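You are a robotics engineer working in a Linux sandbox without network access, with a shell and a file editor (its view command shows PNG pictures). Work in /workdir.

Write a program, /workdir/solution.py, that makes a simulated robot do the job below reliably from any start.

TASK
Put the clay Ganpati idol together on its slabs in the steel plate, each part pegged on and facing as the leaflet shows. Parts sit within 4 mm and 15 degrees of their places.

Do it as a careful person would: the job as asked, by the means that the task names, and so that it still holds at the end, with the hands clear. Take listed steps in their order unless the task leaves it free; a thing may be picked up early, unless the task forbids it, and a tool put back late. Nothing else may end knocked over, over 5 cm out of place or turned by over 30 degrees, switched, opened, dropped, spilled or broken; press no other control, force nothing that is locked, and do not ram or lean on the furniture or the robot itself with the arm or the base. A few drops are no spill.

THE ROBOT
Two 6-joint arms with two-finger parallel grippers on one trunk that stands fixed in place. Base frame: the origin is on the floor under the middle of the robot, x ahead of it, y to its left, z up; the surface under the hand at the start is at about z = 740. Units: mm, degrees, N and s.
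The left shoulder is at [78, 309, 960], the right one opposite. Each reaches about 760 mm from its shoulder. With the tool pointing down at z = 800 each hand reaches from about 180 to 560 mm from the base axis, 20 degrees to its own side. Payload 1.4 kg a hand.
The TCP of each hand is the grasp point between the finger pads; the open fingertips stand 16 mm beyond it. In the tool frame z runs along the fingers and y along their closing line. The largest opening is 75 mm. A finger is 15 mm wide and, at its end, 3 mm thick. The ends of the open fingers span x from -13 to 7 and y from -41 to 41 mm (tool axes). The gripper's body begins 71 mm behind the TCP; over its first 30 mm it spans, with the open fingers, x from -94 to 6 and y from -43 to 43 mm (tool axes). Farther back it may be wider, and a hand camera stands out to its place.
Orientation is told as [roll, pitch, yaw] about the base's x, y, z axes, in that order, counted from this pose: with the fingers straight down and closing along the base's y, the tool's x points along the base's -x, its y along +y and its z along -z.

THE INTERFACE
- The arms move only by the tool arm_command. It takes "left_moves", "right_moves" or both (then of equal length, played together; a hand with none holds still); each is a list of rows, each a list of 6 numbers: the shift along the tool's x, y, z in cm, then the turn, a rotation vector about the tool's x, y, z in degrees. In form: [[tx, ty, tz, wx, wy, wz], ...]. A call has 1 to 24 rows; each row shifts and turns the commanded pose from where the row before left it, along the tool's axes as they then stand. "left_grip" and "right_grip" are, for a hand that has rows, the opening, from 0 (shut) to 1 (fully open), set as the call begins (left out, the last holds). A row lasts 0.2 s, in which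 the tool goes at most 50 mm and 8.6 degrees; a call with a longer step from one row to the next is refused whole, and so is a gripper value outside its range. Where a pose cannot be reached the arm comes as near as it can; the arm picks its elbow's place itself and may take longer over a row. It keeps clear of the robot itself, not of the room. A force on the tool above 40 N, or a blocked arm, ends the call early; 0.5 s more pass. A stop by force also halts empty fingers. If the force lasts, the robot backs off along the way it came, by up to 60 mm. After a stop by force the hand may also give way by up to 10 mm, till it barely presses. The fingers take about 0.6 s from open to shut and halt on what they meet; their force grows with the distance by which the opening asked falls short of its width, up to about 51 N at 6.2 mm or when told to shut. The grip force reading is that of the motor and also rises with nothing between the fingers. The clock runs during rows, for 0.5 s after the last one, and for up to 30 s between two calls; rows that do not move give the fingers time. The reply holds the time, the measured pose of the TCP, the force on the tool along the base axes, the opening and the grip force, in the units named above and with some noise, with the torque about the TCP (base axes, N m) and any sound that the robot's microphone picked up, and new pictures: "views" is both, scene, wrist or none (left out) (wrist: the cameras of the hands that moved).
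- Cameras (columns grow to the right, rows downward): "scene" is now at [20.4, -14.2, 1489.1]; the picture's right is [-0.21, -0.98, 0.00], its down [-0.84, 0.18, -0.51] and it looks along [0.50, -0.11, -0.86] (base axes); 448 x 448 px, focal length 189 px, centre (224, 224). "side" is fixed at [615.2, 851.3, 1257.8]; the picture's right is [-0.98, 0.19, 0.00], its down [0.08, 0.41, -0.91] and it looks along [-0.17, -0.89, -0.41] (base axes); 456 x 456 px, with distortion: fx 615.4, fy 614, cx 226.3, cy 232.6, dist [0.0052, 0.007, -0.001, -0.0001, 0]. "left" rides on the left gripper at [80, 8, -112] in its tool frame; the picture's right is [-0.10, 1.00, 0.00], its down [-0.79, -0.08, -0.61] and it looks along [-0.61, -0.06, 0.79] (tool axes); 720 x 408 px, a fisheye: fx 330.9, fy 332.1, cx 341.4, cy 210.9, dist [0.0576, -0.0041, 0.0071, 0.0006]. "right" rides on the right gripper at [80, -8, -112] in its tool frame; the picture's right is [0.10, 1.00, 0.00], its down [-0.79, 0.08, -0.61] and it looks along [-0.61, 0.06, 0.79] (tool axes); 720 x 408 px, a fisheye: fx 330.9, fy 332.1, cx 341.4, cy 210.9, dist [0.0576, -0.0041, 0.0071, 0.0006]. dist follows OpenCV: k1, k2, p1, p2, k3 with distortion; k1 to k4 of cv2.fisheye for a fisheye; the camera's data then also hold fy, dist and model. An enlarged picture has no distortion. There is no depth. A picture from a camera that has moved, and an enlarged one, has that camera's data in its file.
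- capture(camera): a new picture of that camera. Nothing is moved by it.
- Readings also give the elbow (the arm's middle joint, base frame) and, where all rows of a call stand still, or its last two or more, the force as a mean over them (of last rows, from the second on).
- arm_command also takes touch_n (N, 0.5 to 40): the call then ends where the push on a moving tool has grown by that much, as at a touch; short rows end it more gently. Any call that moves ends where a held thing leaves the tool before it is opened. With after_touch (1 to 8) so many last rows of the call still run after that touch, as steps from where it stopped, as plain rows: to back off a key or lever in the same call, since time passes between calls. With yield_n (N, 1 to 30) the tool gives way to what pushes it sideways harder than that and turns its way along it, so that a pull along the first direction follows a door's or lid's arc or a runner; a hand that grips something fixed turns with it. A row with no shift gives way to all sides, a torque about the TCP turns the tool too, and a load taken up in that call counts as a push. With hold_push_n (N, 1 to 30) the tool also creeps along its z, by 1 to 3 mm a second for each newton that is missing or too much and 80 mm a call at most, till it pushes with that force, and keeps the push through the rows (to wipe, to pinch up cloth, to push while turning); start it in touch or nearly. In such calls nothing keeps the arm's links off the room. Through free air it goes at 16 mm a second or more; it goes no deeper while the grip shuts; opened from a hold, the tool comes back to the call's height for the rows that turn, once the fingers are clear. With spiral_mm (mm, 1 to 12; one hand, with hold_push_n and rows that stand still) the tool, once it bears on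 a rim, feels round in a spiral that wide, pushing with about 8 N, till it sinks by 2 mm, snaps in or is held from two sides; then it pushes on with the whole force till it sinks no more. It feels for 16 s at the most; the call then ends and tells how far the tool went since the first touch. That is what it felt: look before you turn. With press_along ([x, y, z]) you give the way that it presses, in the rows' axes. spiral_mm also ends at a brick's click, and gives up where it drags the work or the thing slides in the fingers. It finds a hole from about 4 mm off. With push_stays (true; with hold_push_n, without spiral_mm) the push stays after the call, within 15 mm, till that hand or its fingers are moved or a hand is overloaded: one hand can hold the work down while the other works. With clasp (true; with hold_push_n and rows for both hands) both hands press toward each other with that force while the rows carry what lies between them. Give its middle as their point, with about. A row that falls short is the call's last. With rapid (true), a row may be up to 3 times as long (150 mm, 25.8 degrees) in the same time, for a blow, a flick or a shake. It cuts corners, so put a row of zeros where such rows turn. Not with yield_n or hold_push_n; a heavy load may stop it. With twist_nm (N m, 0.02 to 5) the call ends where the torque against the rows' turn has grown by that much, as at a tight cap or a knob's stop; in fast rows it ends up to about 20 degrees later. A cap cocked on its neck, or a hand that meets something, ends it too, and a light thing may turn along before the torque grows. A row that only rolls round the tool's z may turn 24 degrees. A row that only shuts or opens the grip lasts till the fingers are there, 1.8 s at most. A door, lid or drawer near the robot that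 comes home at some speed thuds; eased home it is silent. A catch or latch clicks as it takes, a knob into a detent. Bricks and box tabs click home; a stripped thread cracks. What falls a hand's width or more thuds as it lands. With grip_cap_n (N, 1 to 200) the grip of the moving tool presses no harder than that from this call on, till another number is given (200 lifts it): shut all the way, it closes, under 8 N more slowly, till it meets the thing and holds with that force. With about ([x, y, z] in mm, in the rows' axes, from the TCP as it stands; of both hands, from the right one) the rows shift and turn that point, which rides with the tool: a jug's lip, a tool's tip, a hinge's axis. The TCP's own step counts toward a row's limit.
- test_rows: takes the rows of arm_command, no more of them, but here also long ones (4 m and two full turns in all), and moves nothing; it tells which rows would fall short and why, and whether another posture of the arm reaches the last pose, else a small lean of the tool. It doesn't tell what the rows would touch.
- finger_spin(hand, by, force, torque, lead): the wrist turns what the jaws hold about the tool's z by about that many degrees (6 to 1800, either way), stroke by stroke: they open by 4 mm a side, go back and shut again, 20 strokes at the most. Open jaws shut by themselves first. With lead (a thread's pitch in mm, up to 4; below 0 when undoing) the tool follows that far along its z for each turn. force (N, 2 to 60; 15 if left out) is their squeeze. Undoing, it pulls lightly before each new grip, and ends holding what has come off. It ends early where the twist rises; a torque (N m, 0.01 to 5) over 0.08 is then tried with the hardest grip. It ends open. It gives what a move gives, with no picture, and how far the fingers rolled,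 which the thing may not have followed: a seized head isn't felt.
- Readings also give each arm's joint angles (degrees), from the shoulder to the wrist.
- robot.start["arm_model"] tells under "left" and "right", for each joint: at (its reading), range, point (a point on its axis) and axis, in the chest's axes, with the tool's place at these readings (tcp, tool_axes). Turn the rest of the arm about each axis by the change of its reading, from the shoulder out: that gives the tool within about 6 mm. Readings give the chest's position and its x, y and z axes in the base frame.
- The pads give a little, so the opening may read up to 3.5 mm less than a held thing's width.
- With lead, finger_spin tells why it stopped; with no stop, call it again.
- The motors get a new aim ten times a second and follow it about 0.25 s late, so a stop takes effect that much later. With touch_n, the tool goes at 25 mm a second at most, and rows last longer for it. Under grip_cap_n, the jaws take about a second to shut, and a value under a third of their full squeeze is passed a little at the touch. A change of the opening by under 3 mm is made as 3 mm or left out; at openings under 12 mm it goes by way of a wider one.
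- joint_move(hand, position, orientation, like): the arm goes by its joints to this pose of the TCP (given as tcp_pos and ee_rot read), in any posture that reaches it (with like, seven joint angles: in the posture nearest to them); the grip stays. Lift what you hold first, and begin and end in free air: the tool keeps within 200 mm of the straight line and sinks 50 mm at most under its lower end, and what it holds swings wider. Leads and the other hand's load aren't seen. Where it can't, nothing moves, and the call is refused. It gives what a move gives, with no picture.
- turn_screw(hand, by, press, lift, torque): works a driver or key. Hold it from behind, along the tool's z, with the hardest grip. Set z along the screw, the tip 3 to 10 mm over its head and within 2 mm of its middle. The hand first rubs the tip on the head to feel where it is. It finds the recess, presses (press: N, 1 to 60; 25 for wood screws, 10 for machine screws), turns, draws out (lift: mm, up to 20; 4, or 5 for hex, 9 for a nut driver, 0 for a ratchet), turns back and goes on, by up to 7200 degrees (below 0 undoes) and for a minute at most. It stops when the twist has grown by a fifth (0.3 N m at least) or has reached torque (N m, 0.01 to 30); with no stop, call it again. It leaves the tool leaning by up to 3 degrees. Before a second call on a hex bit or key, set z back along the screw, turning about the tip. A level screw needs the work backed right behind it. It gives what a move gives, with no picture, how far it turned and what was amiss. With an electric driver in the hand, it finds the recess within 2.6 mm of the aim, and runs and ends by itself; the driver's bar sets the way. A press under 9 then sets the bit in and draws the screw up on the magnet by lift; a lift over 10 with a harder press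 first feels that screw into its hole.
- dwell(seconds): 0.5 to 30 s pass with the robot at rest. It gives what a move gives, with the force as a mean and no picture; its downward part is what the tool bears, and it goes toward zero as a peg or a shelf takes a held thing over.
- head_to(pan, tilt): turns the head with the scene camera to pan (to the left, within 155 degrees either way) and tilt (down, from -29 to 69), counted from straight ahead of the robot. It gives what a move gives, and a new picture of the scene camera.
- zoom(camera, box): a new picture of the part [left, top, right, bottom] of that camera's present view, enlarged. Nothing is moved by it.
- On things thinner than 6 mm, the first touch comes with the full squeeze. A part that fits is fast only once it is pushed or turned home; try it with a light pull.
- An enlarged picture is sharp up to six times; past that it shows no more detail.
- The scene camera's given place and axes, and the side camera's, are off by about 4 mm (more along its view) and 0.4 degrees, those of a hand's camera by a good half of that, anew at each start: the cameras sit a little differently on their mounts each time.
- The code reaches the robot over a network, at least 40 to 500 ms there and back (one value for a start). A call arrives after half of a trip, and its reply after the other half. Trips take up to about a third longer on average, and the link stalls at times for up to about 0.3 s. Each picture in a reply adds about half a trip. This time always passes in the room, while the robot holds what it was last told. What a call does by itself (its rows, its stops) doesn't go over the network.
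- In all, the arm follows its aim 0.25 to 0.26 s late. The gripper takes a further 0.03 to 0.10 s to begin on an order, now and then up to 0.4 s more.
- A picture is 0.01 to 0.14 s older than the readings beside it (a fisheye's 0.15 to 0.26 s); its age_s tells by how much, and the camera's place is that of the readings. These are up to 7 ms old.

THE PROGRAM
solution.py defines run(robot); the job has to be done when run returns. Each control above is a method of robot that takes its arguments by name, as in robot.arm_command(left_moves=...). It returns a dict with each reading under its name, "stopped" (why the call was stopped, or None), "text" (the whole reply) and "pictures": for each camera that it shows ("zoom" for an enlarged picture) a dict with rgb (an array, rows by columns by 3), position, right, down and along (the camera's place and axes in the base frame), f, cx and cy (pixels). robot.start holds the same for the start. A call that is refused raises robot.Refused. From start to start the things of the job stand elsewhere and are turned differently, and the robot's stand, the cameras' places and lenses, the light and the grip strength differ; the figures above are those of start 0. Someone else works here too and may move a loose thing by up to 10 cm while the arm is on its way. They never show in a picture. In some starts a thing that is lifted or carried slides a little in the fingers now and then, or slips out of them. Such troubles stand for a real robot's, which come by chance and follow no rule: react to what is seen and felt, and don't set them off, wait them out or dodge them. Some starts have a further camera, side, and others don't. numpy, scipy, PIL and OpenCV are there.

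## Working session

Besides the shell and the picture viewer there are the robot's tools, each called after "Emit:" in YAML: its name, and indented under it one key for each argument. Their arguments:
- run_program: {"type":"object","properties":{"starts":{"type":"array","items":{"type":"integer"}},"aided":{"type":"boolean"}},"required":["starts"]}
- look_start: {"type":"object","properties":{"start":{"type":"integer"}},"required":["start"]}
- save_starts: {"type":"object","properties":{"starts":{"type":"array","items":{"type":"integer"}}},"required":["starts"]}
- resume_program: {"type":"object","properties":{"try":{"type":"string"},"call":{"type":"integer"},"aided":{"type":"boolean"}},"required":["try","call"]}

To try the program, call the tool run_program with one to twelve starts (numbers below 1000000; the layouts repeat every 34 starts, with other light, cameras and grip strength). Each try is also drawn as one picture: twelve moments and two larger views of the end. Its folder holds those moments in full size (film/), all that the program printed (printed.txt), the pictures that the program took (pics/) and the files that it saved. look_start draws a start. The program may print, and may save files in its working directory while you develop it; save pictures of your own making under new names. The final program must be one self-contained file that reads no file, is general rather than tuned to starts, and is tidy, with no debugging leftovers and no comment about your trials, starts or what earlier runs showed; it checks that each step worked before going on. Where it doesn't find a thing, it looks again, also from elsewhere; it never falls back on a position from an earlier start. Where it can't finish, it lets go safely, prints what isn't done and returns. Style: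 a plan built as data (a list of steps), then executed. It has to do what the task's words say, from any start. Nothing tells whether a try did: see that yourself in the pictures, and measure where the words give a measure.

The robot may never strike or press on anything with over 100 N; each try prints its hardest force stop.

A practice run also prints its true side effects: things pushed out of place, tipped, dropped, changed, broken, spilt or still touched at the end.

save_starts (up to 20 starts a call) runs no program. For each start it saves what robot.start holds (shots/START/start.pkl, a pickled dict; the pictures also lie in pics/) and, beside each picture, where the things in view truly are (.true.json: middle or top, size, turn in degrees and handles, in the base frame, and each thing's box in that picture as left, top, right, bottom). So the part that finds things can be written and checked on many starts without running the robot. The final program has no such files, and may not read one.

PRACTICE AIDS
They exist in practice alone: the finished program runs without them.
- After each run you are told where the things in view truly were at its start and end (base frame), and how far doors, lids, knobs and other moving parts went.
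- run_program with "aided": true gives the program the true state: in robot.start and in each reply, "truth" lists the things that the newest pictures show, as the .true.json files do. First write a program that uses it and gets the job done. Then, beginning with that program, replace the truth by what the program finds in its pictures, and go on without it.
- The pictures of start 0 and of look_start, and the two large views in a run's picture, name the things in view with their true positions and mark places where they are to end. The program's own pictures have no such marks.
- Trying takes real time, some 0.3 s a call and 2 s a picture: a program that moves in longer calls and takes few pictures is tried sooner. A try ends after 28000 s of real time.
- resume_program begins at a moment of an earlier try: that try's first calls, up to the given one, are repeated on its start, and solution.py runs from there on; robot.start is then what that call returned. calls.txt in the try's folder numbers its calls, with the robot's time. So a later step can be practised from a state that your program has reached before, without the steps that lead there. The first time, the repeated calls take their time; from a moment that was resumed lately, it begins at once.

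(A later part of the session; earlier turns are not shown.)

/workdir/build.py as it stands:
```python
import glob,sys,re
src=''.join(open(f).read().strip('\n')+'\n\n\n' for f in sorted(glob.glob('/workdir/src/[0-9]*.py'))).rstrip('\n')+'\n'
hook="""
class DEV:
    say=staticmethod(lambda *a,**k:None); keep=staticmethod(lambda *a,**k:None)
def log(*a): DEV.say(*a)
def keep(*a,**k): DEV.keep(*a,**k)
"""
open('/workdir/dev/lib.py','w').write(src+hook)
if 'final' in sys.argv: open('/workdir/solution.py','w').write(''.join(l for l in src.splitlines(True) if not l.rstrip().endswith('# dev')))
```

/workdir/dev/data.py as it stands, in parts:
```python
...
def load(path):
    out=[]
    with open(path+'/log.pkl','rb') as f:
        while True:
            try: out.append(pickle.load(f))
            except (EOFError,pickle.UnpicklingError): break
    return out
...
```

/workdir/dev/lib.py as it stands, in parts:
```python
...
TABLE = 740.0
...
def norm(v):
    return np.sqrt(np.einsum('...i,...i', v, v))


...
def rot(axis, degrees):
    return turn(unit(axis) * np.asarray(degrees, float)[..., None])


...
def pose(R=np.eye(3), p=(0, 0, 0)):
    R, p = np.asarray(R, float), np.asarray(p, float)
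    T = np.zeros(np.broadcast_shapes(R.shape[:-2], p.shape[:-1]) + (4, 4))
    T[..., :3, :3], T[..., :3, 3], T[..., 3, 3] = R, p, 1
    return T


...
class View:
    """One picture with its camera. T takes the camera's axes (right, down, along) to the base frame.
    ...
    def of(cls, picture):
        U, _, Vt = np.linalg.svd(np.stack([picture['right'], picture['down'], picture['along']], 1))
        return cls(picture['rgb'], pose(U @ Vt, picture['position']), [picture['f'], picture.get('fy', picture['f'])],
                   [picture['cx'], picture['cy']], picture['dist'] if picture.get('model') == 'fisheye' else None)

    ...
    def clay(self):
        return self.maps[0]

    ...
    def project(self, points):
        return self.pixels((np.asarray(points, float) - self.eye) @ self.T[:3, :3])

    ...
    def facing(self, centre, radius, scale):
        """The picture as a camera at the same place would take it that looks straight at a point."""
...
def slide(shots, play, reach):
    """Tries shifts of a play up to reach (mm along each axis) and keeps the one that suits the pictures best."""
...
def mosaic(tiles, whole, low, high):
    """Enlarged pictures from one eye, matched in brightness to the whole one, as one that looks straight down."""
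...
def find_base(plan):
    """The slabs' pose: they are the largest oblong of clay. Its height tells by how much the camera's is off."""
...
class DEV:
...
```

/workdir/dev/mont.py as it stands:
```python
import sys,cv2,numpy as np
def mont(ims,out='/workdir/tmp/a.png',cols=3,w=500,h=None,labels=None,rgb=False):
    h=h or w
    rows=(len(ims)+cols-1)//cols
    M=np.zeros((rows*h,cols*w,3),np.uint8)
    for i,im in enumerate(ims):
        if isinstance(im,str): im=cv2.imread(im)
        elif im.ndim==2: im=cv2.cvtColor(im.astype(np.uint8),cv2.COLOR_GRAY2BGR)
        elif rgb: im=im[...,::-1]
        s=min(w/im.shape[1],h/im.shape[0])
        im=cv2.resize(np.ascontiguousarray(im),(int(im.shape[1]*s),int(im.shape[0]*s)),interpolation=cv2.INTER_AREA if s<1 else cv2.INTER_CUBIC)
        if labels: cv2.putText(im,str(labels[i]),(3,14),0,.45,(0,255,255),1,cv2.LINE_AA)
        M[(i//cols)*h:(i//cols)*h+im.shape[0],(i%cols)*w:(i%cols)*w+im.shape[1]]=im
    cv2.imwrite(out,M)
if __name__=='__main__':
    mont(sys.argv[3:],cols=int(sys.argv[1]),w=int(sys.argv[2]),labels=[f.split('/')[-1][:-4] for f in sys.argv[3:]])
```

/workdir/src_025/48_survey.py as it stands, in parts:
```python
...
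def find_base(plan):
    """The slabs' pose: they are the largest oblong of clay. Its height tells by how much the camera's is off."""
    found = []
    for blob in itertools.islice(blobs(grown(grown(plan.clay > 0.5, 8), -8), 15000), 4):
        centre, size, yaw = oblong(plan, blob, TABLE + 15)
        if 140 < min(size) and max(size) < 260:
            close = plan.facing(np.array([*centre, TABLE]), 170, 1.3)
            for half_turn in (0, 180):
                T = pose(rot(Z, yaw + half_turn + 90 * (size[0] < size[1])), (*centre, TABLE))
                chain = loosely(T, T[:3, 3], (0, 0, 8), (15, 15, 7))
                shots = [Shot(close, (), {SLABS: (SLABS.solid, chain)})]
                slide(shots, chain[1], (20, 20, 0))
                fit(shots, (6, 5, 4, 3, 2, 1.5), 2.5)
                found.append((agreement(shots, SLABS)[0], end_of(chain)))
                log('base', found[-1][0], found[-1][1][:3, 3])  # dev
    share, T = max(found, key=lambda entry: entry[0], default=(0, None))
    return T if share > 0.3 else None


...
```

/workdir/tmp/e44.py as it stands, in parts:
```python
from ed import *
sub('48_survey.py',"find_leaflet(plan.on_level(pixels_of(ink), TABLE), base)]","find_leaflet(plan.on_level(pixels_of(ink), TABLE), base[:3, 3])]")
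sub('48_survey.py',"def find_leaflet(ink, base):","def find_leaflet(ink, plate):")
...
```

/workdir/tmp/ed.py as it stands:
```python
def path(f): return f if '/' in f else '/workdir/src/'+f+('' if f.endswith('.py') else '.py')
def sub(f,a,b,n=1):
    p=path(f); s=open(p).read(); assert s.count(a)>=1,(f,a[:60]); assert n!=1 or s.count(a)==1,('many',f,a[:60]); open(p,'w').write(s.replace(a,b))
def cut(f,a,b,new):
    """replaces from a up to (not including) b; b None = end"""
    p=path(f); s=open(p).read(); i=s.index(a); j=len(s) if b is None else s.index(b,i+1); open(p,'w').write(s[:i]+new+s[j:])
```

View /workdir/runs/025_start55/film.png

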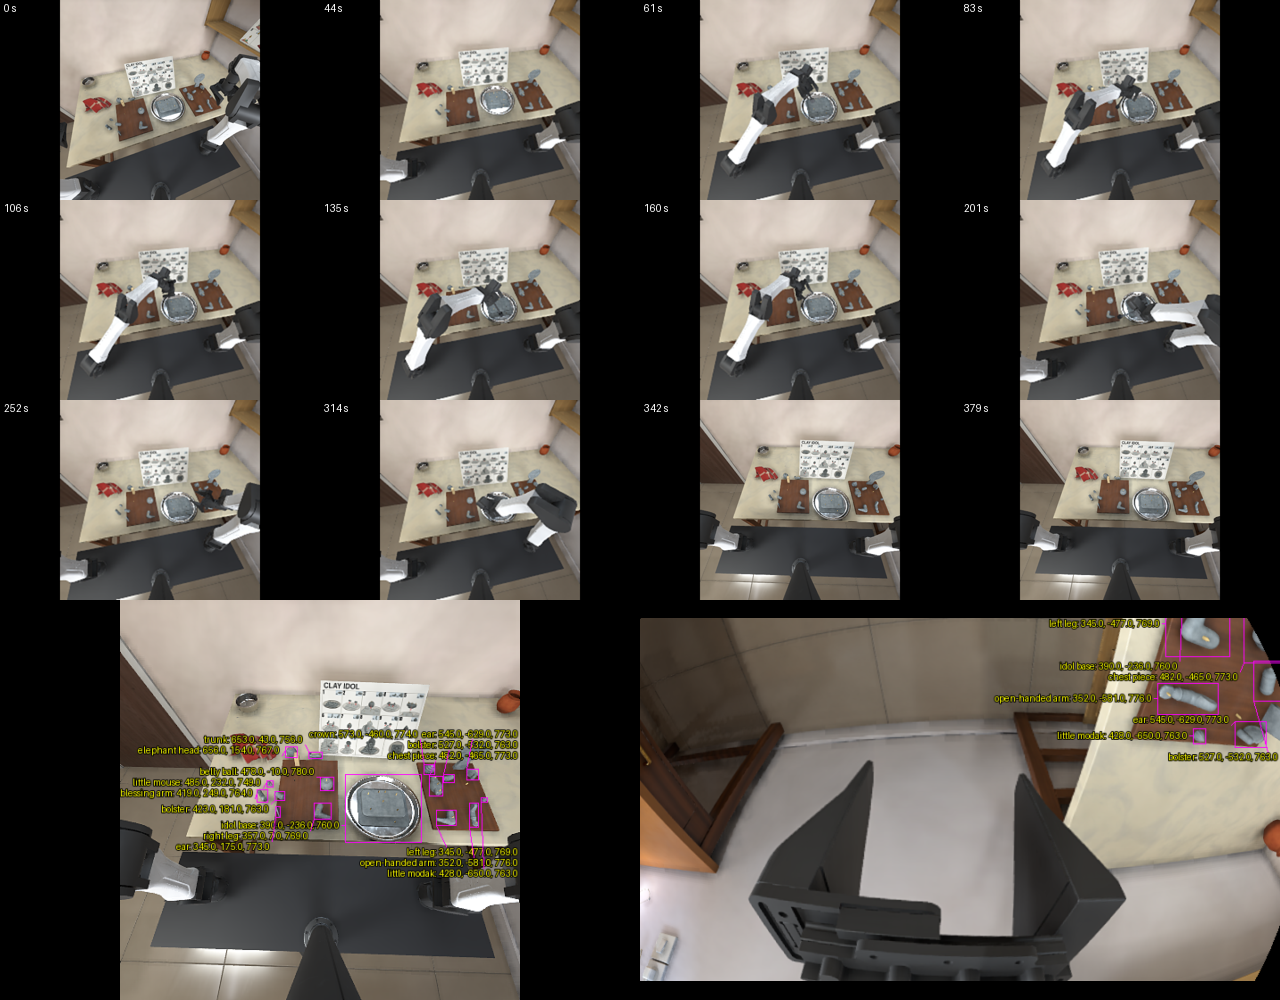

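```bash
cd /workdir; cat dev/data.py; cat src/30_camera.py src/46_fit.py; ls runs/025_start55/pics | tr '\n' ' ' | cut -c1-3000
```

```text
import sys,pickle,time; sys.path.insert(0,'/workdir/dev')
from lib import *
from mont import mont
np.set_printoptions(precision=1,suppress=True,linewidth=200)
STARTS=[0,1,3,4,5,6,7,10,14,15,17,19]
KIND={1:'belly',2:'chest',3:'rleg',4:'bless',5:'bolster',6:'ear',7:'lleg',8:'open',9:'bolster',10:'ear',11:'head',12:'trunk',13:'crown',14:'modak',15:'mouse',16:'halo'}
def mkview(d,img=True): return View(cv2.imdecode(d['png'],1) if img else None,d['T'],d['f'],d['c'])
def start_data(s):
    D=pickle.load(open(f'/workdir/tmp/views_{s}.pkl','rb')); t=D['truth']; o=t[8]
    c=np.array(o['centre'])+rot(Z,o['yaw']+90)@[236,-13,0]
    D['truth']=t+[dict(name='halo',centre=[c[0],c[1],831],yaw=o['yaw'],tilt=0)]
    return D
def upright(v,c,half,size=300,up=Z):
    c=np.asarray(c,float); z=unit(c-v.eye); R=frame(z,np.cross(z,up))
    f=size/2/half*norm(c-v.eye); K=np.array([[f,0,size/2-.5],[0,f,size/2-.5],[0,0,1]]); K0=np.array([[v.f[0],0,v.c[0]-.5],[0,v.f[1],v.c[1]-.5],[0,0,1]])
    im=cv2.warpPerspective(cv2.GaussianBlur(v.rgb,(0,0),max(.3,v.f[0]/f*.4)),K@R.T@v.T[:3,:3]@np.linalg.inv(K0),(size,size))
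    return View(im,pose(R,v.eye),f,(size/2,size/2))
def load(path):
    out=[]
    with open(path+'/log.pkl','rb') as f:
        while True:
            try: out.append(pickle.load(f))
            except (EOFError,pickle.UnpicklingError): break
    return out
def vw(e,k=None):
    p=e['pictures'][k or next(iter(e['pictures']))]; return View.of({**p,'rgb':cv2.imdecode(p['rgb'],1)})
# ======================================================================== cameras

class View:
    """One picture with its camera. T takes the camera's axes (right, down, along) to the base frame.

    A picture from a gripper also tells its hand, and the grippers' bodies that stood in it."""

    def __init__(self, rgb, T, f, c, fisheye=None):
        self.rgb, self.T, self.f, self.c, self.fisheye = rgb, T, np.broadcast_to(f, 2), np.asarray(c), fisheye
        self.hand, self.hidden_by = None, []

    @classmethod
    def of(cls, picture):
        U, _, Vt = np.linalg.svd(np.stack([picture['right'], picture['down'], picture['along']], 1))
        return cls(picture['rgb'], pose(U @ Vt, picture['position']), [picture['f'], picture.get('fy', picture['f'])],
                   [picture['cx'], picture['cy']], picture['dist'] if picture.get('model') == 'fisheye' else None)

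    @property
    def eye(self):
        return self.T[:3, 3]

    def maps(self):
        band = 16 * max(10, 16000 // self.rgb.shape[1])
        tops = range(0, len(self.rgb), band)
        maps = np.concatenate([clay_maps(self.rgb[max(top - 48, 0):top + band + 48])[min(top, 48):][:band] for top in tops])
        maps *= self.rgb.any(2, keepdims=True)
        covered = grown(grown(self.rgb.any(2), 3), -7)
        return np.ascontiguousarray(maps[..., 0]), np.ascontiguousarray(maps[..., 1:]), covered

    @property
    def clay(self):
        return self.maps[0]

    @property
    def edges(self):
        return self.maps[1]

    def at(self, T):
        """The same picture with its camera's pose told in another frame."""
        view = copy.copy(self)
        view.T = T
        return view

    def pixels(self, P):
        """Pixels of points given in the camera's axes."""
        if self.fisheye is None:
            return P[..., :2] / np.maximum(P[..., 2:], 1.0) * self.f + self.c
        r = np.hypot(P[..., 0], P[..., 1]) + 1e-9
        a = np.arctan2(r, P[..., 2])
        bent = a * np.polyval([*self.fisheye[::-1], 1], a * a)
        return P[..., :2] * (bent / r)[..., None] * self.f + self.c

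    def project(self, points):
        return self.pixels((np.asarray(points, float) - self.eye) @ self.T[:3, :3])

    def rays(self, uv):
        m = (np.asarray(uv, float) - self.c) / self.f
        return unit(np.concatenate([m, np.ones_like(m[..., :1])], -1)) @ self.T[:3, :3].T

    def on_level(self, uv, z):
        d = self.rays(uv)
        return self.eye + d * ((z - self.eye[2]) / d[..., 2:])

    def scale(self, point):
        """Pixels to the millimetre at a point."""
        return self.f[0] / norm(np.asarray(point, float) - self.eye)

    def shows(self, uv, border=2):
        return ((uv > border) & (uv < np.array(self.rgb.shape[1::-1]) - border)).all(-1)

    def covers(self, uv):
        """Which of some pixels lie well within what the camera saw."""
        inside = self.shows(uv, 4)
        inside[inside] = self.maps[2][tuple(uv[inside].astype(int).T[::-1])]
        return inside

    def repaint(self, other, image=None):
        """Another view's picture, or a map laid over that, as this camera sees it from the same place."""
        mine, its = (np.array([[v.f[0], 0, v.c[0] - 0.5], [0, v.f[1], v.c[1] - 0.5], [0, 0, 1]]) for v in (self, other))
        return cv2.warpPerspective(other.rgb if image is None else image,
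                                   mine @ self.T[:3, :3].T @ other.T[:3, :3] @ np.linalg.inv(its), self.rgb.shape[1::-1])

    def facing(self, centre, radius, scale):
        """The picture as a camera at the same place would take it that looks straight at a point."""
        half = int(radius * scale)
        view = View(np.zeros((2 * half, 2 * half, 3), np.uint8), pose(frame(centre - self.eye, self.T[:3, 0]), self.eye),
                    scale * norm(centre - self.eye), (half, half))
        view.hand, view.hidden_by = self.hand, self.hidden_by
        view.rgb = view.repaint(self, cv2.GaussianBlur(self.rgb, (0, 0), max(0.3, 0.35 * self.f[0] / view.f[0])))
        return view
# ======================================================================== fitting solids to pictures

class Play:
    """An unknown small motion in a chain of poses: turns (degrees) and shifts (mm), each with its spread."""

    def __init__(self, turns, shifts):
        self.spread = np.r_[np.broadcast_to(turns, 3), np.broadcast_to(shifts, 3)] + 1e-3
        self.x = np.zeros(6)


def loosely(T, pivot, turns, shifts):
    """The chain of a pose that has play about a point."""
    return pose(p=pivot), Play(turns, shifts), shifted(T, -np.asarray(pivot))


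def resolve(chain):
    """The pose at a chain's end, and its plays with their frames."""
    T, plays = np.eye(4), []
    for link in chain:
        if isinstance(link, Play):
            plays.append((link, T @ pose(p=link.x[3:])))
            link = nudge(link.x)
        T = T @ link
    return T, plays


def end_of(chain):
    return resolve(chain)[0]


class Shot:
    """A picture, the chain that moves its camera, things to fit (name: solid, chain) and bodies that only hide them."""

    def __init__(self, view, camera, things, blockers=()):
        self.maps, self.picture = view.maps, view
        self.camera, self.things, self.blockers = camera or (view.T,), things, [*blockers, *view.hidden_by]
        self.rims, self.matches = {}, {}

    @property
    def view(self):
        return self.picture.at(end_of(self.camera))

    def trace(self, spacing):
        """Finds the things' outlines that should show, in their own axes."""
        view, self.rims = self.view, {}
        bodies = {name: Body(solid, end_of(chain)) for name, (solid, chain) in self.things.items()}
        for name, body in bodies.items():
            if view.shows(view.project(body.centre), -1.3 * body.solid.radius * view.scale(body.centre)):
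                points, normals = body.rim(view.eye, [*bodies.values(), *self.blockers], spacing, view)
                if len(points) > 3:
                    self.rims[name] = apply(inv(body.T), points), normals @ body.T[:3, :3]

    def traced(self, name):
        """A thing's outline as it stands now: points, normals, their pixels, and the normals in pixels."""
        view, T = self.view, end_of(self.things[name][1])
        points, normals = apply(T, self.rims[name][0]), self.rims[name][1] @ T[:3, :3].T
        uv = view.project(points)
        return points, normals, uv, view.project(points + normals) - uv


def fit(shots, reaches=(3, 2, 1.3, 0.9), spacing=1.2):
    """Moves all plays till the outlines lie on the pictures' edges, which are sought within each reach in turn.

    Each outline may also swell a little, so that the look of a thing's size says little about its distance."""
    chains = [chain for shot in shots for chain in (shot.camera, *(chain for _, chain in shot.things.values()))]
    plays = list(dict.fromkeys(link for chain in chains for link in chain if isinstance(link, Play)))
    columns = {play: slice(6 * k, 6 * k + 6) for k, play in enumerate(plays)}
    outlines = [(shot, name) for shot in shots for name in shot.things]
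    swelling = {outline: 6 * len(plays) + k for k, outline in enumerate(outlines)}
    stiffness = np.r_[np.concatenate([play.spread for play in plays]), np.full(len(outlines), 0.2)] ** -2
    for k, reach in enumerate(reaches):
        slopes, misses, weights = [np.zeros((0, len(stiffness)))], [[]], [[]]
        for shot in shots:
            if k % 2 == 0:
                shot.trace(spacing)
            shot.matches = {}
            for name in shot.rims:
                points, normals, uv, across = shot.traced(name)
                miss, strength = nearest_edges(shot.picture, uv, across, reach)
                slope = np.zeros((len(points), len(stiffness)))
                slope[:, swelling[shot, name]] = 1
                for sign, chain in ((1, shot.things[name][1]), (-1, shot.camera)):
                    for play, F in resolve(chain)[1]:
                        lever = np.radians(np.cross(points - F[:3, 3], normals))
                        slope[:, columns[play]] += sign * np.c_[lever @ F[:3, :3], normals @ F[:3, :3]]
                agrees = np.minimum(2 * strength, 1) * np.exp(-(miss / 0.9) ** 4)
                shot.matches[name] = spacing * np.array([agrees.sum(), len(points)])
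                slopes.append(slope)
                misses.append(miss)
                weights.append(strength * spacing / (1 + spacing * strength.sum() / 250))
        J, miss, weight = map(np.concatenate, (slopes, misses, weights))
        x, step = np.concatenate([*(play.x for play in plays), np.zeros(len(outlines))]), np.zeros(len(stiffness))
        for scale in np.array([0.8, 0.5, 0.35]) * reach:
            weighted = J.T * (weight / 4 / (scale ** 2 + (miss - J @ step) ** 2))
            step = np.linalg.solve(weighted @ J + np.diag(stiffness), weighted @ miss - stiffness * x)
        for play in plays:
            play.x = play.x + step[columns[play]]


def agreement(shots, name):
    """The share of a thing's outline that the pictures bear out, and the length of outline that they should show."""
    found, length = sum((shot.matches.get(name, 0) for shot in shots), np.zeros(2))
    return found / max(length, 1), length


def slide(shots, play, reach):
    """Tries shifts of a play up to reach (mm along each axis) and keeps the one that suits the pictures best."""
    fine = max(np.max(reach) / 6, 1.0)
    shifts = np.stack(np.meshgrid(*(fine * np.arange(-n, n + 1) for n in np.rint(np.broadcast_to(reach, 3) / fine))), -1)
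    shifts = shifts.reshape(-1, 3)
    worth = -3 * norm(shifts / np.maximum(reach, 1)) ** 2
    for shot in shots:
        shot.trace(3.0)
        blurred = None
        for name in shot.rims:
            moved = [F for link, F in resolve(shot.things[name][1])[1] if link is play]
            seen_from = [F for link, F in resolve(shot.camera)[1] if link is play]
            if len(moved) != len(seen_from):
                points, _, _, across = shot.traced(name)
                if blurred is None:
                    blur = 0.55 * fine * norm(across).mean()
                    blurred = np.sqrt(cv2.GaussianBlur(shot.picture.edges, (0, 0), blur) * np.hypot(1, blur / 1.5))
                by = shifts @ (moved[0] if moved else -seen_from[0])[:3, :3].T
                worth += 3 * np.einsum('ijk,jk->i', sample(blurred, shot.view.project(points + by[:, None])),
                                       facings(across))
    play.x[3:] += shifts[worth.argmax()]


# ======================================================================== searching a picture for a solid

CELLS = 13


@functools.cache
def silhouettes(solid):
    """A solid seen from all sides: its axes in the camera's, and its outline's points, normals, length and area."""
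    sides = np.arange(190) + 0.5
    axes, points, normals, lengths, areas = [], [], [], [], []
    spacing = solid.radius / 16
    for way in bearing(137.508 * sides, np.degrees(np.arcsin(2 * sides / len(sides) - 1))):
        R = frame(way, Z)
        rim, facing = solid.rim(solid.centre - 500 * way, spacing)
        rim = (rim - solid.centre) @ R
        rim = rim[:, :2] * 500 / (500 + rim[:, 2:])
        chosen = np.linspace(0, len(rim) - 1, 40).astype(int)
        axes.append(R.T)
        points.append(rim[chosen])
        normals.append((facing[chosen] @ R)[:, :2])
        lengths.append(len(rim) * spacing)
        areas.append(len(np.unique(np.rint(solid.points @ R[:, :2] / 1.2) @ [1, 1009])) * 1.44)
    rolls = rot(Z, np.arange(0, 360, 15))
    flat = np.swapaxes(rolls[:, None, :2, :2], -1, -2)
    return ((rolls[:, None] @ axes).reshape(-1, 3, 3), np.float32(points @ flat).reshape(-1, 40, 2),
            np.float32(normals @ flat).reshape(-1, 40, 2), np.tile(lengths, len(rolls)), np.tile(areas, len(rolls)))


def likenesses(solid, view, scale, region, areas):
    """How well the solid's outlines of an area within two bounds suit a region: worth, axes and best pixel of each."""
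    axes, points, normals, lengths, area = silhouettes(solid)
    wanted = (area > areas[0]) & (area < areas[1])
    if not wanted.any():
        return np.zeros(0), axes[:0], np.zeros((0, 2))
    cell, side = solid.radius / CELLS, 2 * CELLS + 3
    size = tuple(np.rint(np.array(region.shape[::-1]) / scale / cell).astype(int))
    near = cv2.dilate(np.uint8(region), None, iterations=int(2 * scale) + 1)
    edges = cv2.resize(view.edges * near[..., None], size, interpolation=cv2.INTER_AREA)
    edges = np.sqrt(np.minimum(cv2.GaussianBlur(edges, (0, 0), 0.7) * cell * scale * 0.8, 1))
    inside = cv2.resize(np.float32(region), size, interpolation=cv2.INTER_AREA)
    fill = cv2.GaussianBlur(inside, (0, 0), CELLS / 2, borderType=cv2.BORDER_CONSTANT)
    rows, columns = np.nonzero(fill > 0.72 * fill.max())
    windows = np.lib.stride_tricks.sliding_window_view(np.pad(edges, [(CELLS + 1,) * 2] * 2 + [(0, 0)]), (side,) * 2, (0, 1))
    u, v = np.moveaxis(np.rint(points[wanted] / cell).astype(int) + CELLS + 1, -1, 0)
    channel = np.where(normals[wanted] > 0, [0, 1], [2, 3])
    probes = sparse.csr_matrix((abs(normals[wanted]).ravel(), (channel * side ** 2 + (v * side + u)[..., None]).ravel(),
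                                80 * np.arange(len(u) + 1)), (len(u), 4 * side ** 2))
    answers = probes @ np.ascontiguousarray(windows[rows, columns].reshape(len(rows), -1).T) / 40
    best = answers.argmax(1)
    return ((answers.max(1) - 0.3) * lengths[wanted], view.T[:3, :3] @ axes[wanted],
            (np.c_[columns[best], rows[best]] + 0.5) * region.shape[::-1] / size)
000_left.json 000_left.png 000_right.json 000_right.png 000_scene.json 000_scene.png 000_side.json 000_side.png 011_scene.json 011_scene.png 012_zoom.json 012_zoom.png 013_zoom.json 013_zoom.png 014_zoom.json 014_zoom.png 015_zoom.json 015_zoom.png 016_zoom.json 016_zoom.png 017_zoom.json 017_zoom.png 018_zoom.json 018_zoom.png 019_zoom.json 019_zoom.png 020_zoom.json 020_zoom.png 021_zoom.json 021_zoom.png 022_zoom.json 022_zoom.png 023_zoom.json 023_zoom.png 024_zoom.json 024_zoom.png 025_zoom.json 025_zoom.png 026_zoom.json 026_zoom.png 027_zoom.json 027_zoom.png 028_zoom.json 028_zoom.png 029_zoom.json 029_zoom.png 030_zoom.json 030_zoom.png 031_zoom.json 031_zoom.png 032_zoom.json 032_zoom.png 042_zoom.json 042_zoom.png 051_zoom.json 051_zoom.png 062_zoom.json 062_zoom.png 069_zoom.json 069_zoom.png 076_zoom.json 076_zoom.png 086_zoom.json 086_zoom.png 093_zoom.json 093_zoom.png 102_zoom.json 102_zoom.png 109_zoom.json 109_zoom.png 113_zoom.json 113_zoom.png 118_zoom.json 118_zoom.png 127_zoom.json 127_zoom.png 132_zoom.json 132_zoom.png 136_zoom.json 136_zoom.png 142_zoom.json 142_zoom.png 147_zoom.json 147_zoom.png 154_zoom.json 154_zoom.png 162_zoom.json 162_zoom.png 166_zoom.json 166_zoom.png 178_zoom.json 178_zoom.png 187_zoom.json 187_zoom.png 191_zoom.json 191_zoom.png 198_zoom.json 198_zoom.png 207_zoom.json 207_zoom.png 211_zoom.json 211_zoom.png 218_zoom.json 218_zoom.png 226_zoom.json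 226_zoom.png 233_zoom.json 233_zoom.png 238_zoom.json 238_zoom.png 244_zoom.json 244_zoom.png 248_zoom.json 248_zoom.png 253_zoom.json 253_zoom.png 257_zoom.json 257_zoom.png 261_zoom.json 261_zoom.png 266_zoom.json 266_zoom.png 270_zoom.json 270_zoom.png 275_zoom.json 275_zoom.png 282_zoom.json 282_zoom.png 287_scene.json 287_scene.png 288_zoom.json 288_zoom.png 289_zoom.json 289_zoom.png 290_zoom.json 290_zoom.png 291_zoom.json 291_zoom.png 292_zoom.json 292_zoom.png 293_zoom.json 293_zoom.png 294_zoom.json 294_zoom.png 295_zoom.json 295_zoom.png 296_zoom.json 296_zoom.png 297_zoom.json 297_zoom.png 298_zoom.json 298_zoom.png 299_zoom.json 299_zoom.png 300_zoom.json 300_zoom.png 301_zoom.json 301_zoom.png 302_zoom.json 302_zoom.png 303_zoom.json 303_zoom.png 304_zoom.json 304_zoom.png 305_zoom.json 305_zoom.png 306_zoom.json 306_zoom.png 307_zoom.json 307_zoom.png 308_zoom.json 308_zoom.png 309_scene.json 309_scene.png 310_zoom.json 310_zoom.png 311_zoom.json 311_zoom.png 312_zoom.json 312_zoom.png 313_zoom.json 313_zoom.png 314_zoom.json 314_zoom.png 315_zoom.json 315_zoom.png 316_zoom.json 316_zoom.png 317_zoom.json 317_zoom.png 318_zoom.json 318_zoom.png 319_zoom.json 319_zoom.png 320_zoom.json 320_zoom.png 321_zoom.json 321_zoom.png 322_zoom.json 322_zoom.png 323_zoom.json 323_zoom.png 324_zoom.json 324_zoom.png 325_zoom.json 325_zoom.png 326_zoom.json 326_zoom.png 327_zoom.json 327_zoom.png 328_zoom.json 328_zoom.png 329_zoom.json 329_zoom.png 330_zoom.json 330_zoom.png 331_zoom.json 331_zoom.png 332_zoom.json 332_zoom.png 333_scene.json 333_s
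```

```bash
cd /workdir; cat > dev/plans.py <<'E'
"""overviews(run) -> list of (plan, whole) rebuilt from a run's saved pictures."""
import sys,glob,json,os; sys.path.insert(0,'/workdir/dev')
from data import *
import lib
def pic(f):
    d=json.load(open(f)); d['rgb']=cv2.imread(f[:-5]+'.png')[...,::-1].copy(); 
    for k in('position','right','down','along'): d[k]=np.array(d[k])
    return View.of(d)
def overviews(run,which=None):
    F=sorted(glob.glob(f'/workdir/runs/{run}/pics/*.json'),key=lambda f:int(os.path.basename(f).split('_')[0])); F=[f for f in F if 'true' not in f]
    S=[i for i,f in enumerate(F) if f.endswith('scene.json') and not os.path.basename(f).startswith('000')]
    for k,i in enumerate(S):
        if which is not None and k not in which: continue
        whole=pic(F[i]); tiles=[]
        for f in F[i+1:i+30]:
            if not f.endswith('zoom.json'): break
            t=pic(f)
            if norm(t.eye-whole.eye)>1: break
            tiles.append(t)
        yield mosaic(tiles,whole,(150,-800),(930,620))
E
cat > tmp/v55.py <<'E'
import sys; sys.path.insert(0,'/workdir/dev')
from plans import *
lib.DEV.say=print
out=[]
for plan in overviews('025_start55',[0,1]):
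    print(find_base(plan))
    c=plan.project(np.array([420,-238,760.])).astype(int)
    sl=np.s_[c[1]-250:c[1]+250,c[0]-220:c[0]+220]
    out+=[plan.rgb[sl],np.uint8(np.dstack([plan.clay[sl]]*3)*255)]
cv2.imwrite('/workdir/tmp/a.png',np.hstack(out)[...,::-1])
E
python tmp/v55.py
```

```text
base 0.6301968678711226 [ 461.6 -239.7  725.4]
base 0.8721351568253092 [ 472.  -239.9  724.8]
[[  -0.     1.     0.   472. ]
 [  -1.    -0.     0.  -239.9]
 [   0.    -0.     1.   724.8]
 [   0.     0.     0.     1. ]]
base 0.21599367621308432 [ 369.7 -248.8  744.5]
base 0.24491403101381237 [ 370.2 -215.2  743.7]
None
```

View /workdir/tmp/a.png

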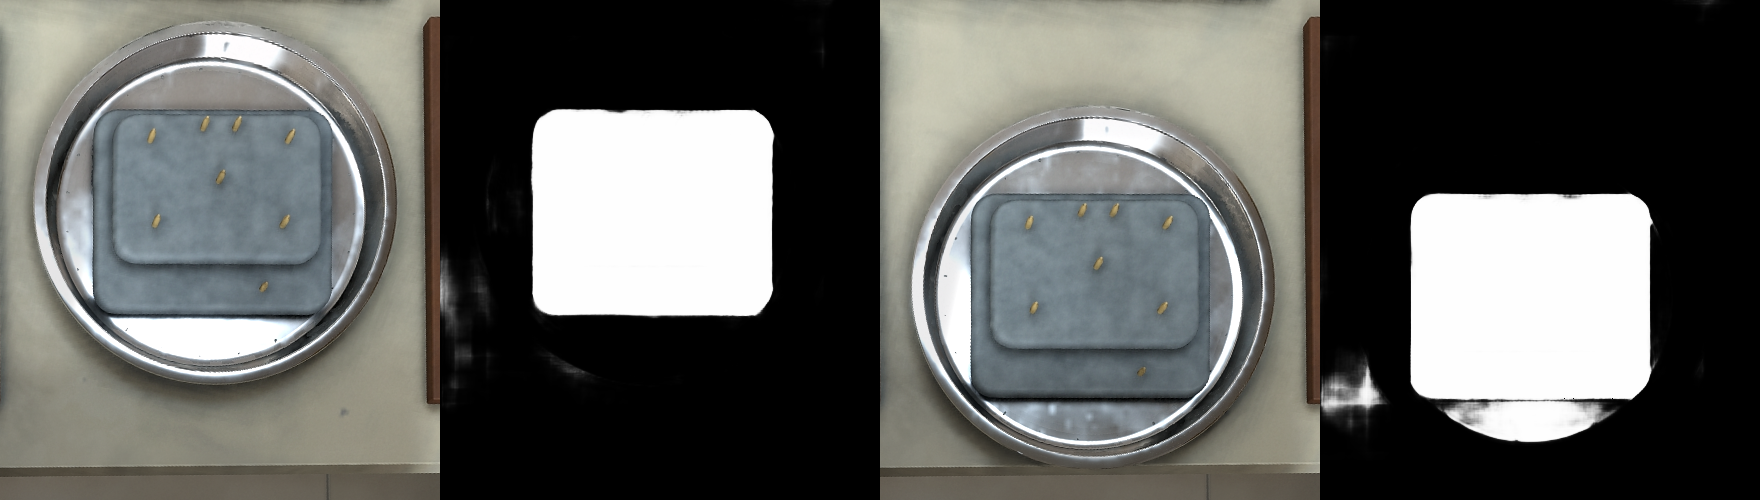

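```bash
cd /workdir/tmp; cat > e45.py <<'E'
from ed import *
cut('48_survey.py',"        if 140 < min(size) and max(size) < 260:","                chain = loosely",'''        if 140 < min(size) and max(size) < 330:
            close = plan.facing(np.array([*centre, TABLE]), 190, 1.3)
            for turn in (0, 90, 180, 270):
                T = pose(rot(Z, yaw + turn), (*centre, TABLE))
''')
sub('48_survey.py',"slide(shots, chain[1], (20, 20, 0))","slide(shots, chain[1], (32, 32, 0))")
sub('48_survey.py',"(0, 0, 8), (15, 15, 7))","(0, 0, 8), (25, 25, 7))")
E
python e45.py; cd ..; python build.py; python tmp/v55.py; bash dev/say.sh 025_start58 0 520 | cut -c1-200
```

```text
base 0.6357305333491388 [ 461.6 -239.7  725.4]
base 0.11135770318466459 [ 437.4 -246.9  750.6]
base 0.8803359940370076 [ 471.9 -239.9  724.8]
base 0.17476977748942732 [ 434.9 -216.1  748.9]
[[  -0.     1.     0.   471.9]
 [  -1.    -0.     0.  -239.9]
 [   0.    -0.     1.   724.8]
 [   0.     0.     0.     1. ]]
base 0.5777447889215429 [ 391.4 -237.9  725.3]
base 0.21176913293543545 [ 369.6 -248.7  744.8]
base 0.9154495833403605 [ 401.6 -238.   724.9]
base 0.2446534202161103 [ 369.8 -215.   744.4]
[[  -0.     1.     0.   401.6]
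 [  -1.    -0.     0.  -238. ]
 [   0.    -0.     1.   724.9]
 [   0.     0.     0.     1. ]]
22 t19 base 0.55 [ 438.2 -144.8  738. ]
22 t19 base 0.8 [ 448.5 -144.8  737.8]
149 t241 calibrated [0.3 0.7 0.5 0.4 1.1 0.6 0.7 0.5 0.3 0.2 0.3 0.6 0.3 0.6 0.4 0.1 0.2 0.4 0.4 0.3] [-0.4  4.9  0. ]
149 t241 STATE right bolster cpu 34
159 t254 seen bolster False 0.93 [-2.9 -0.5 -3. ]
159 t254 seen ear False 0.98 [-2.9 -0.8 -1.9]
159 t254 direct []
159 t254 detours left 72 [(35.7, 'rest'), (11.7, 'pass')]
159 t254 detours right 1 [(50.3, 'rest')]
159 t254 PICK bolster left 24 12
166 t270 sighted 0.91 [ 1.1 -0.3  0.2] [0.7 0.1 0.3]
172 t278 sighted 0.86 [ 0.1 -0.1 -0.6] [ 0.7  0.1 -0.2]
179 t290 gripped 23.7 22.4 16.1 [ 0.2  0.9 -0.3]
185 t298 load 1 0.85 [-0.4 -1.1  0.4] [-0.5 -1.2  1.7] 22.4
185 t298 STATE right bolster cpu 44
185 t298 onward [(34.8, 'rest'), (11.0, 'pass')]
185 t298 way True
191 t306 load 1 0.89 [-0.8 -0.6 -0.2] [-0.4 -1.7  1.6] 22.4
199 t316 sighted 0.92 [-1.3 -0.2  3.1] [ 0.  -0.3  0.2]
209 t330 sighted 0.89 [0.4 1.  0. ] [-1.1  2.   0.1]
215 t337 sighted 0.92 [0.3 0.5 0. ] [-0.7  1.1  0.3]
221 t349 gripped 51.0 44.9 16.2 [-0.   1.2 -0.3]
230 t360 load 1 0.99 [ 0.5  0.8 -1. ] [-1.3  2.9 -0.6] 44.9
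230 t360 STATE right bolster cpu 46
230 t360 onward [(1.6, 'seat')]
230 t360 way True
238 t372 load 1 0.99 [-0.1 -0.2  0.5] [ 0.2  2.4 -0.3] 44.9
248 t385 shares 0.95 0.95 [39.1  1.4]
255 t393 shares 0.92 0.95 [16.5  2.2]
268 t418 lowered 13.52
272 t420 shares 0.94 0.92 [14.   5.1]
277 t427 shares 0.88 0.96 [19.4  1.3]
294 t460 lowered 13.56
297 t462 shares 0.93 0.95 [14.3  1.1]
304 t472 shares 0.9 0.94 [20.   0.8]
319 t502 lowered 13.52
322 t503 shares 0.9 0.94 [14.   4.2]
327 t510 shares 0.89 0.96 [18.5  0.4]
344 t543 lowered 13.42
347 t545 shares 0.9 0.95 [14.4  2.8]
352 t551 shares 0.92 0.94 [19.3  0.9]
366 t578 lowered 13.75
369 t580 shares 0.91 0.92 [14.3  3.4]
374 t586 shares 0.88 0.92 [17.8  0.4]
392 t620 lowered 13.51
395 t621 shares 0.9 0.92 [14.7  3.5]
402 t634 TROUBLE right bolster it does not go onto its peg
404 t635 STATE right bolster cpu 52
430 t666 AUDIT
430 t666 STATE right bolster cpu 55
430 t666 onward [(8.4, 'seat')]
434 t677 way True
438 t679 load 1 0.87 [ 0.1 -0.3 -0.8] [-0.8  0.1 -1.5] 44.9
449 t693 shares 0.86 0.9 [36.1  3.6]
458 t704 shares 0.87 0.91 [17.9  1.1]
472 t733 lowered 13.78
475 t734 shares 0.87 0.91 [14.3  0.4]
488 t751 shares 0.82 0.92 [23.1  2.1]
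493 t761 TROUBLE right bolster the arm cannot hold it square to its seat
495 t763 STATE right bolster cpu 58
495 t763 onward [(34.2, 'rest'), (10.3, 'rest'), (7.6, 'rest')]
499 t771 way True
505 t777 load 1 1.0 [ 0.5  0.1 -0.9] [-0.6  0.2 -0.6] 44.9
514 t795 put down 3.17
```

```bash
cd /workdir; python dev/show.py 025_start58 159 166 185 209 230 255; grep -n -A8 "^def bolster" src/42_shapes.py
```

```text
47:def bolster(p):
48-    p = mirror(p, X)
49-    roll = blend(2, limb(p, (0, 0, -1.0, 11.6), (11.7, 0, -1.0, 12.2)), egg(p, (23.7, 0, -0.8), (1.8, 2, 2)))
50-    return trim(2, roll, -21 / 2 - p[..., 2])
51-
52-
53-def ear(p):
54-    root = limb(p, (-13.2, 0, -22, 7.8), (-13.8, 0, 6.0, 6.8))
55-    flap = rounded(2, egg(p * [1, 0, 1], (2.7, 0, 0.3), (19.2, 20, 21.8)), abs(p[..., 1]) - 2.5)
```

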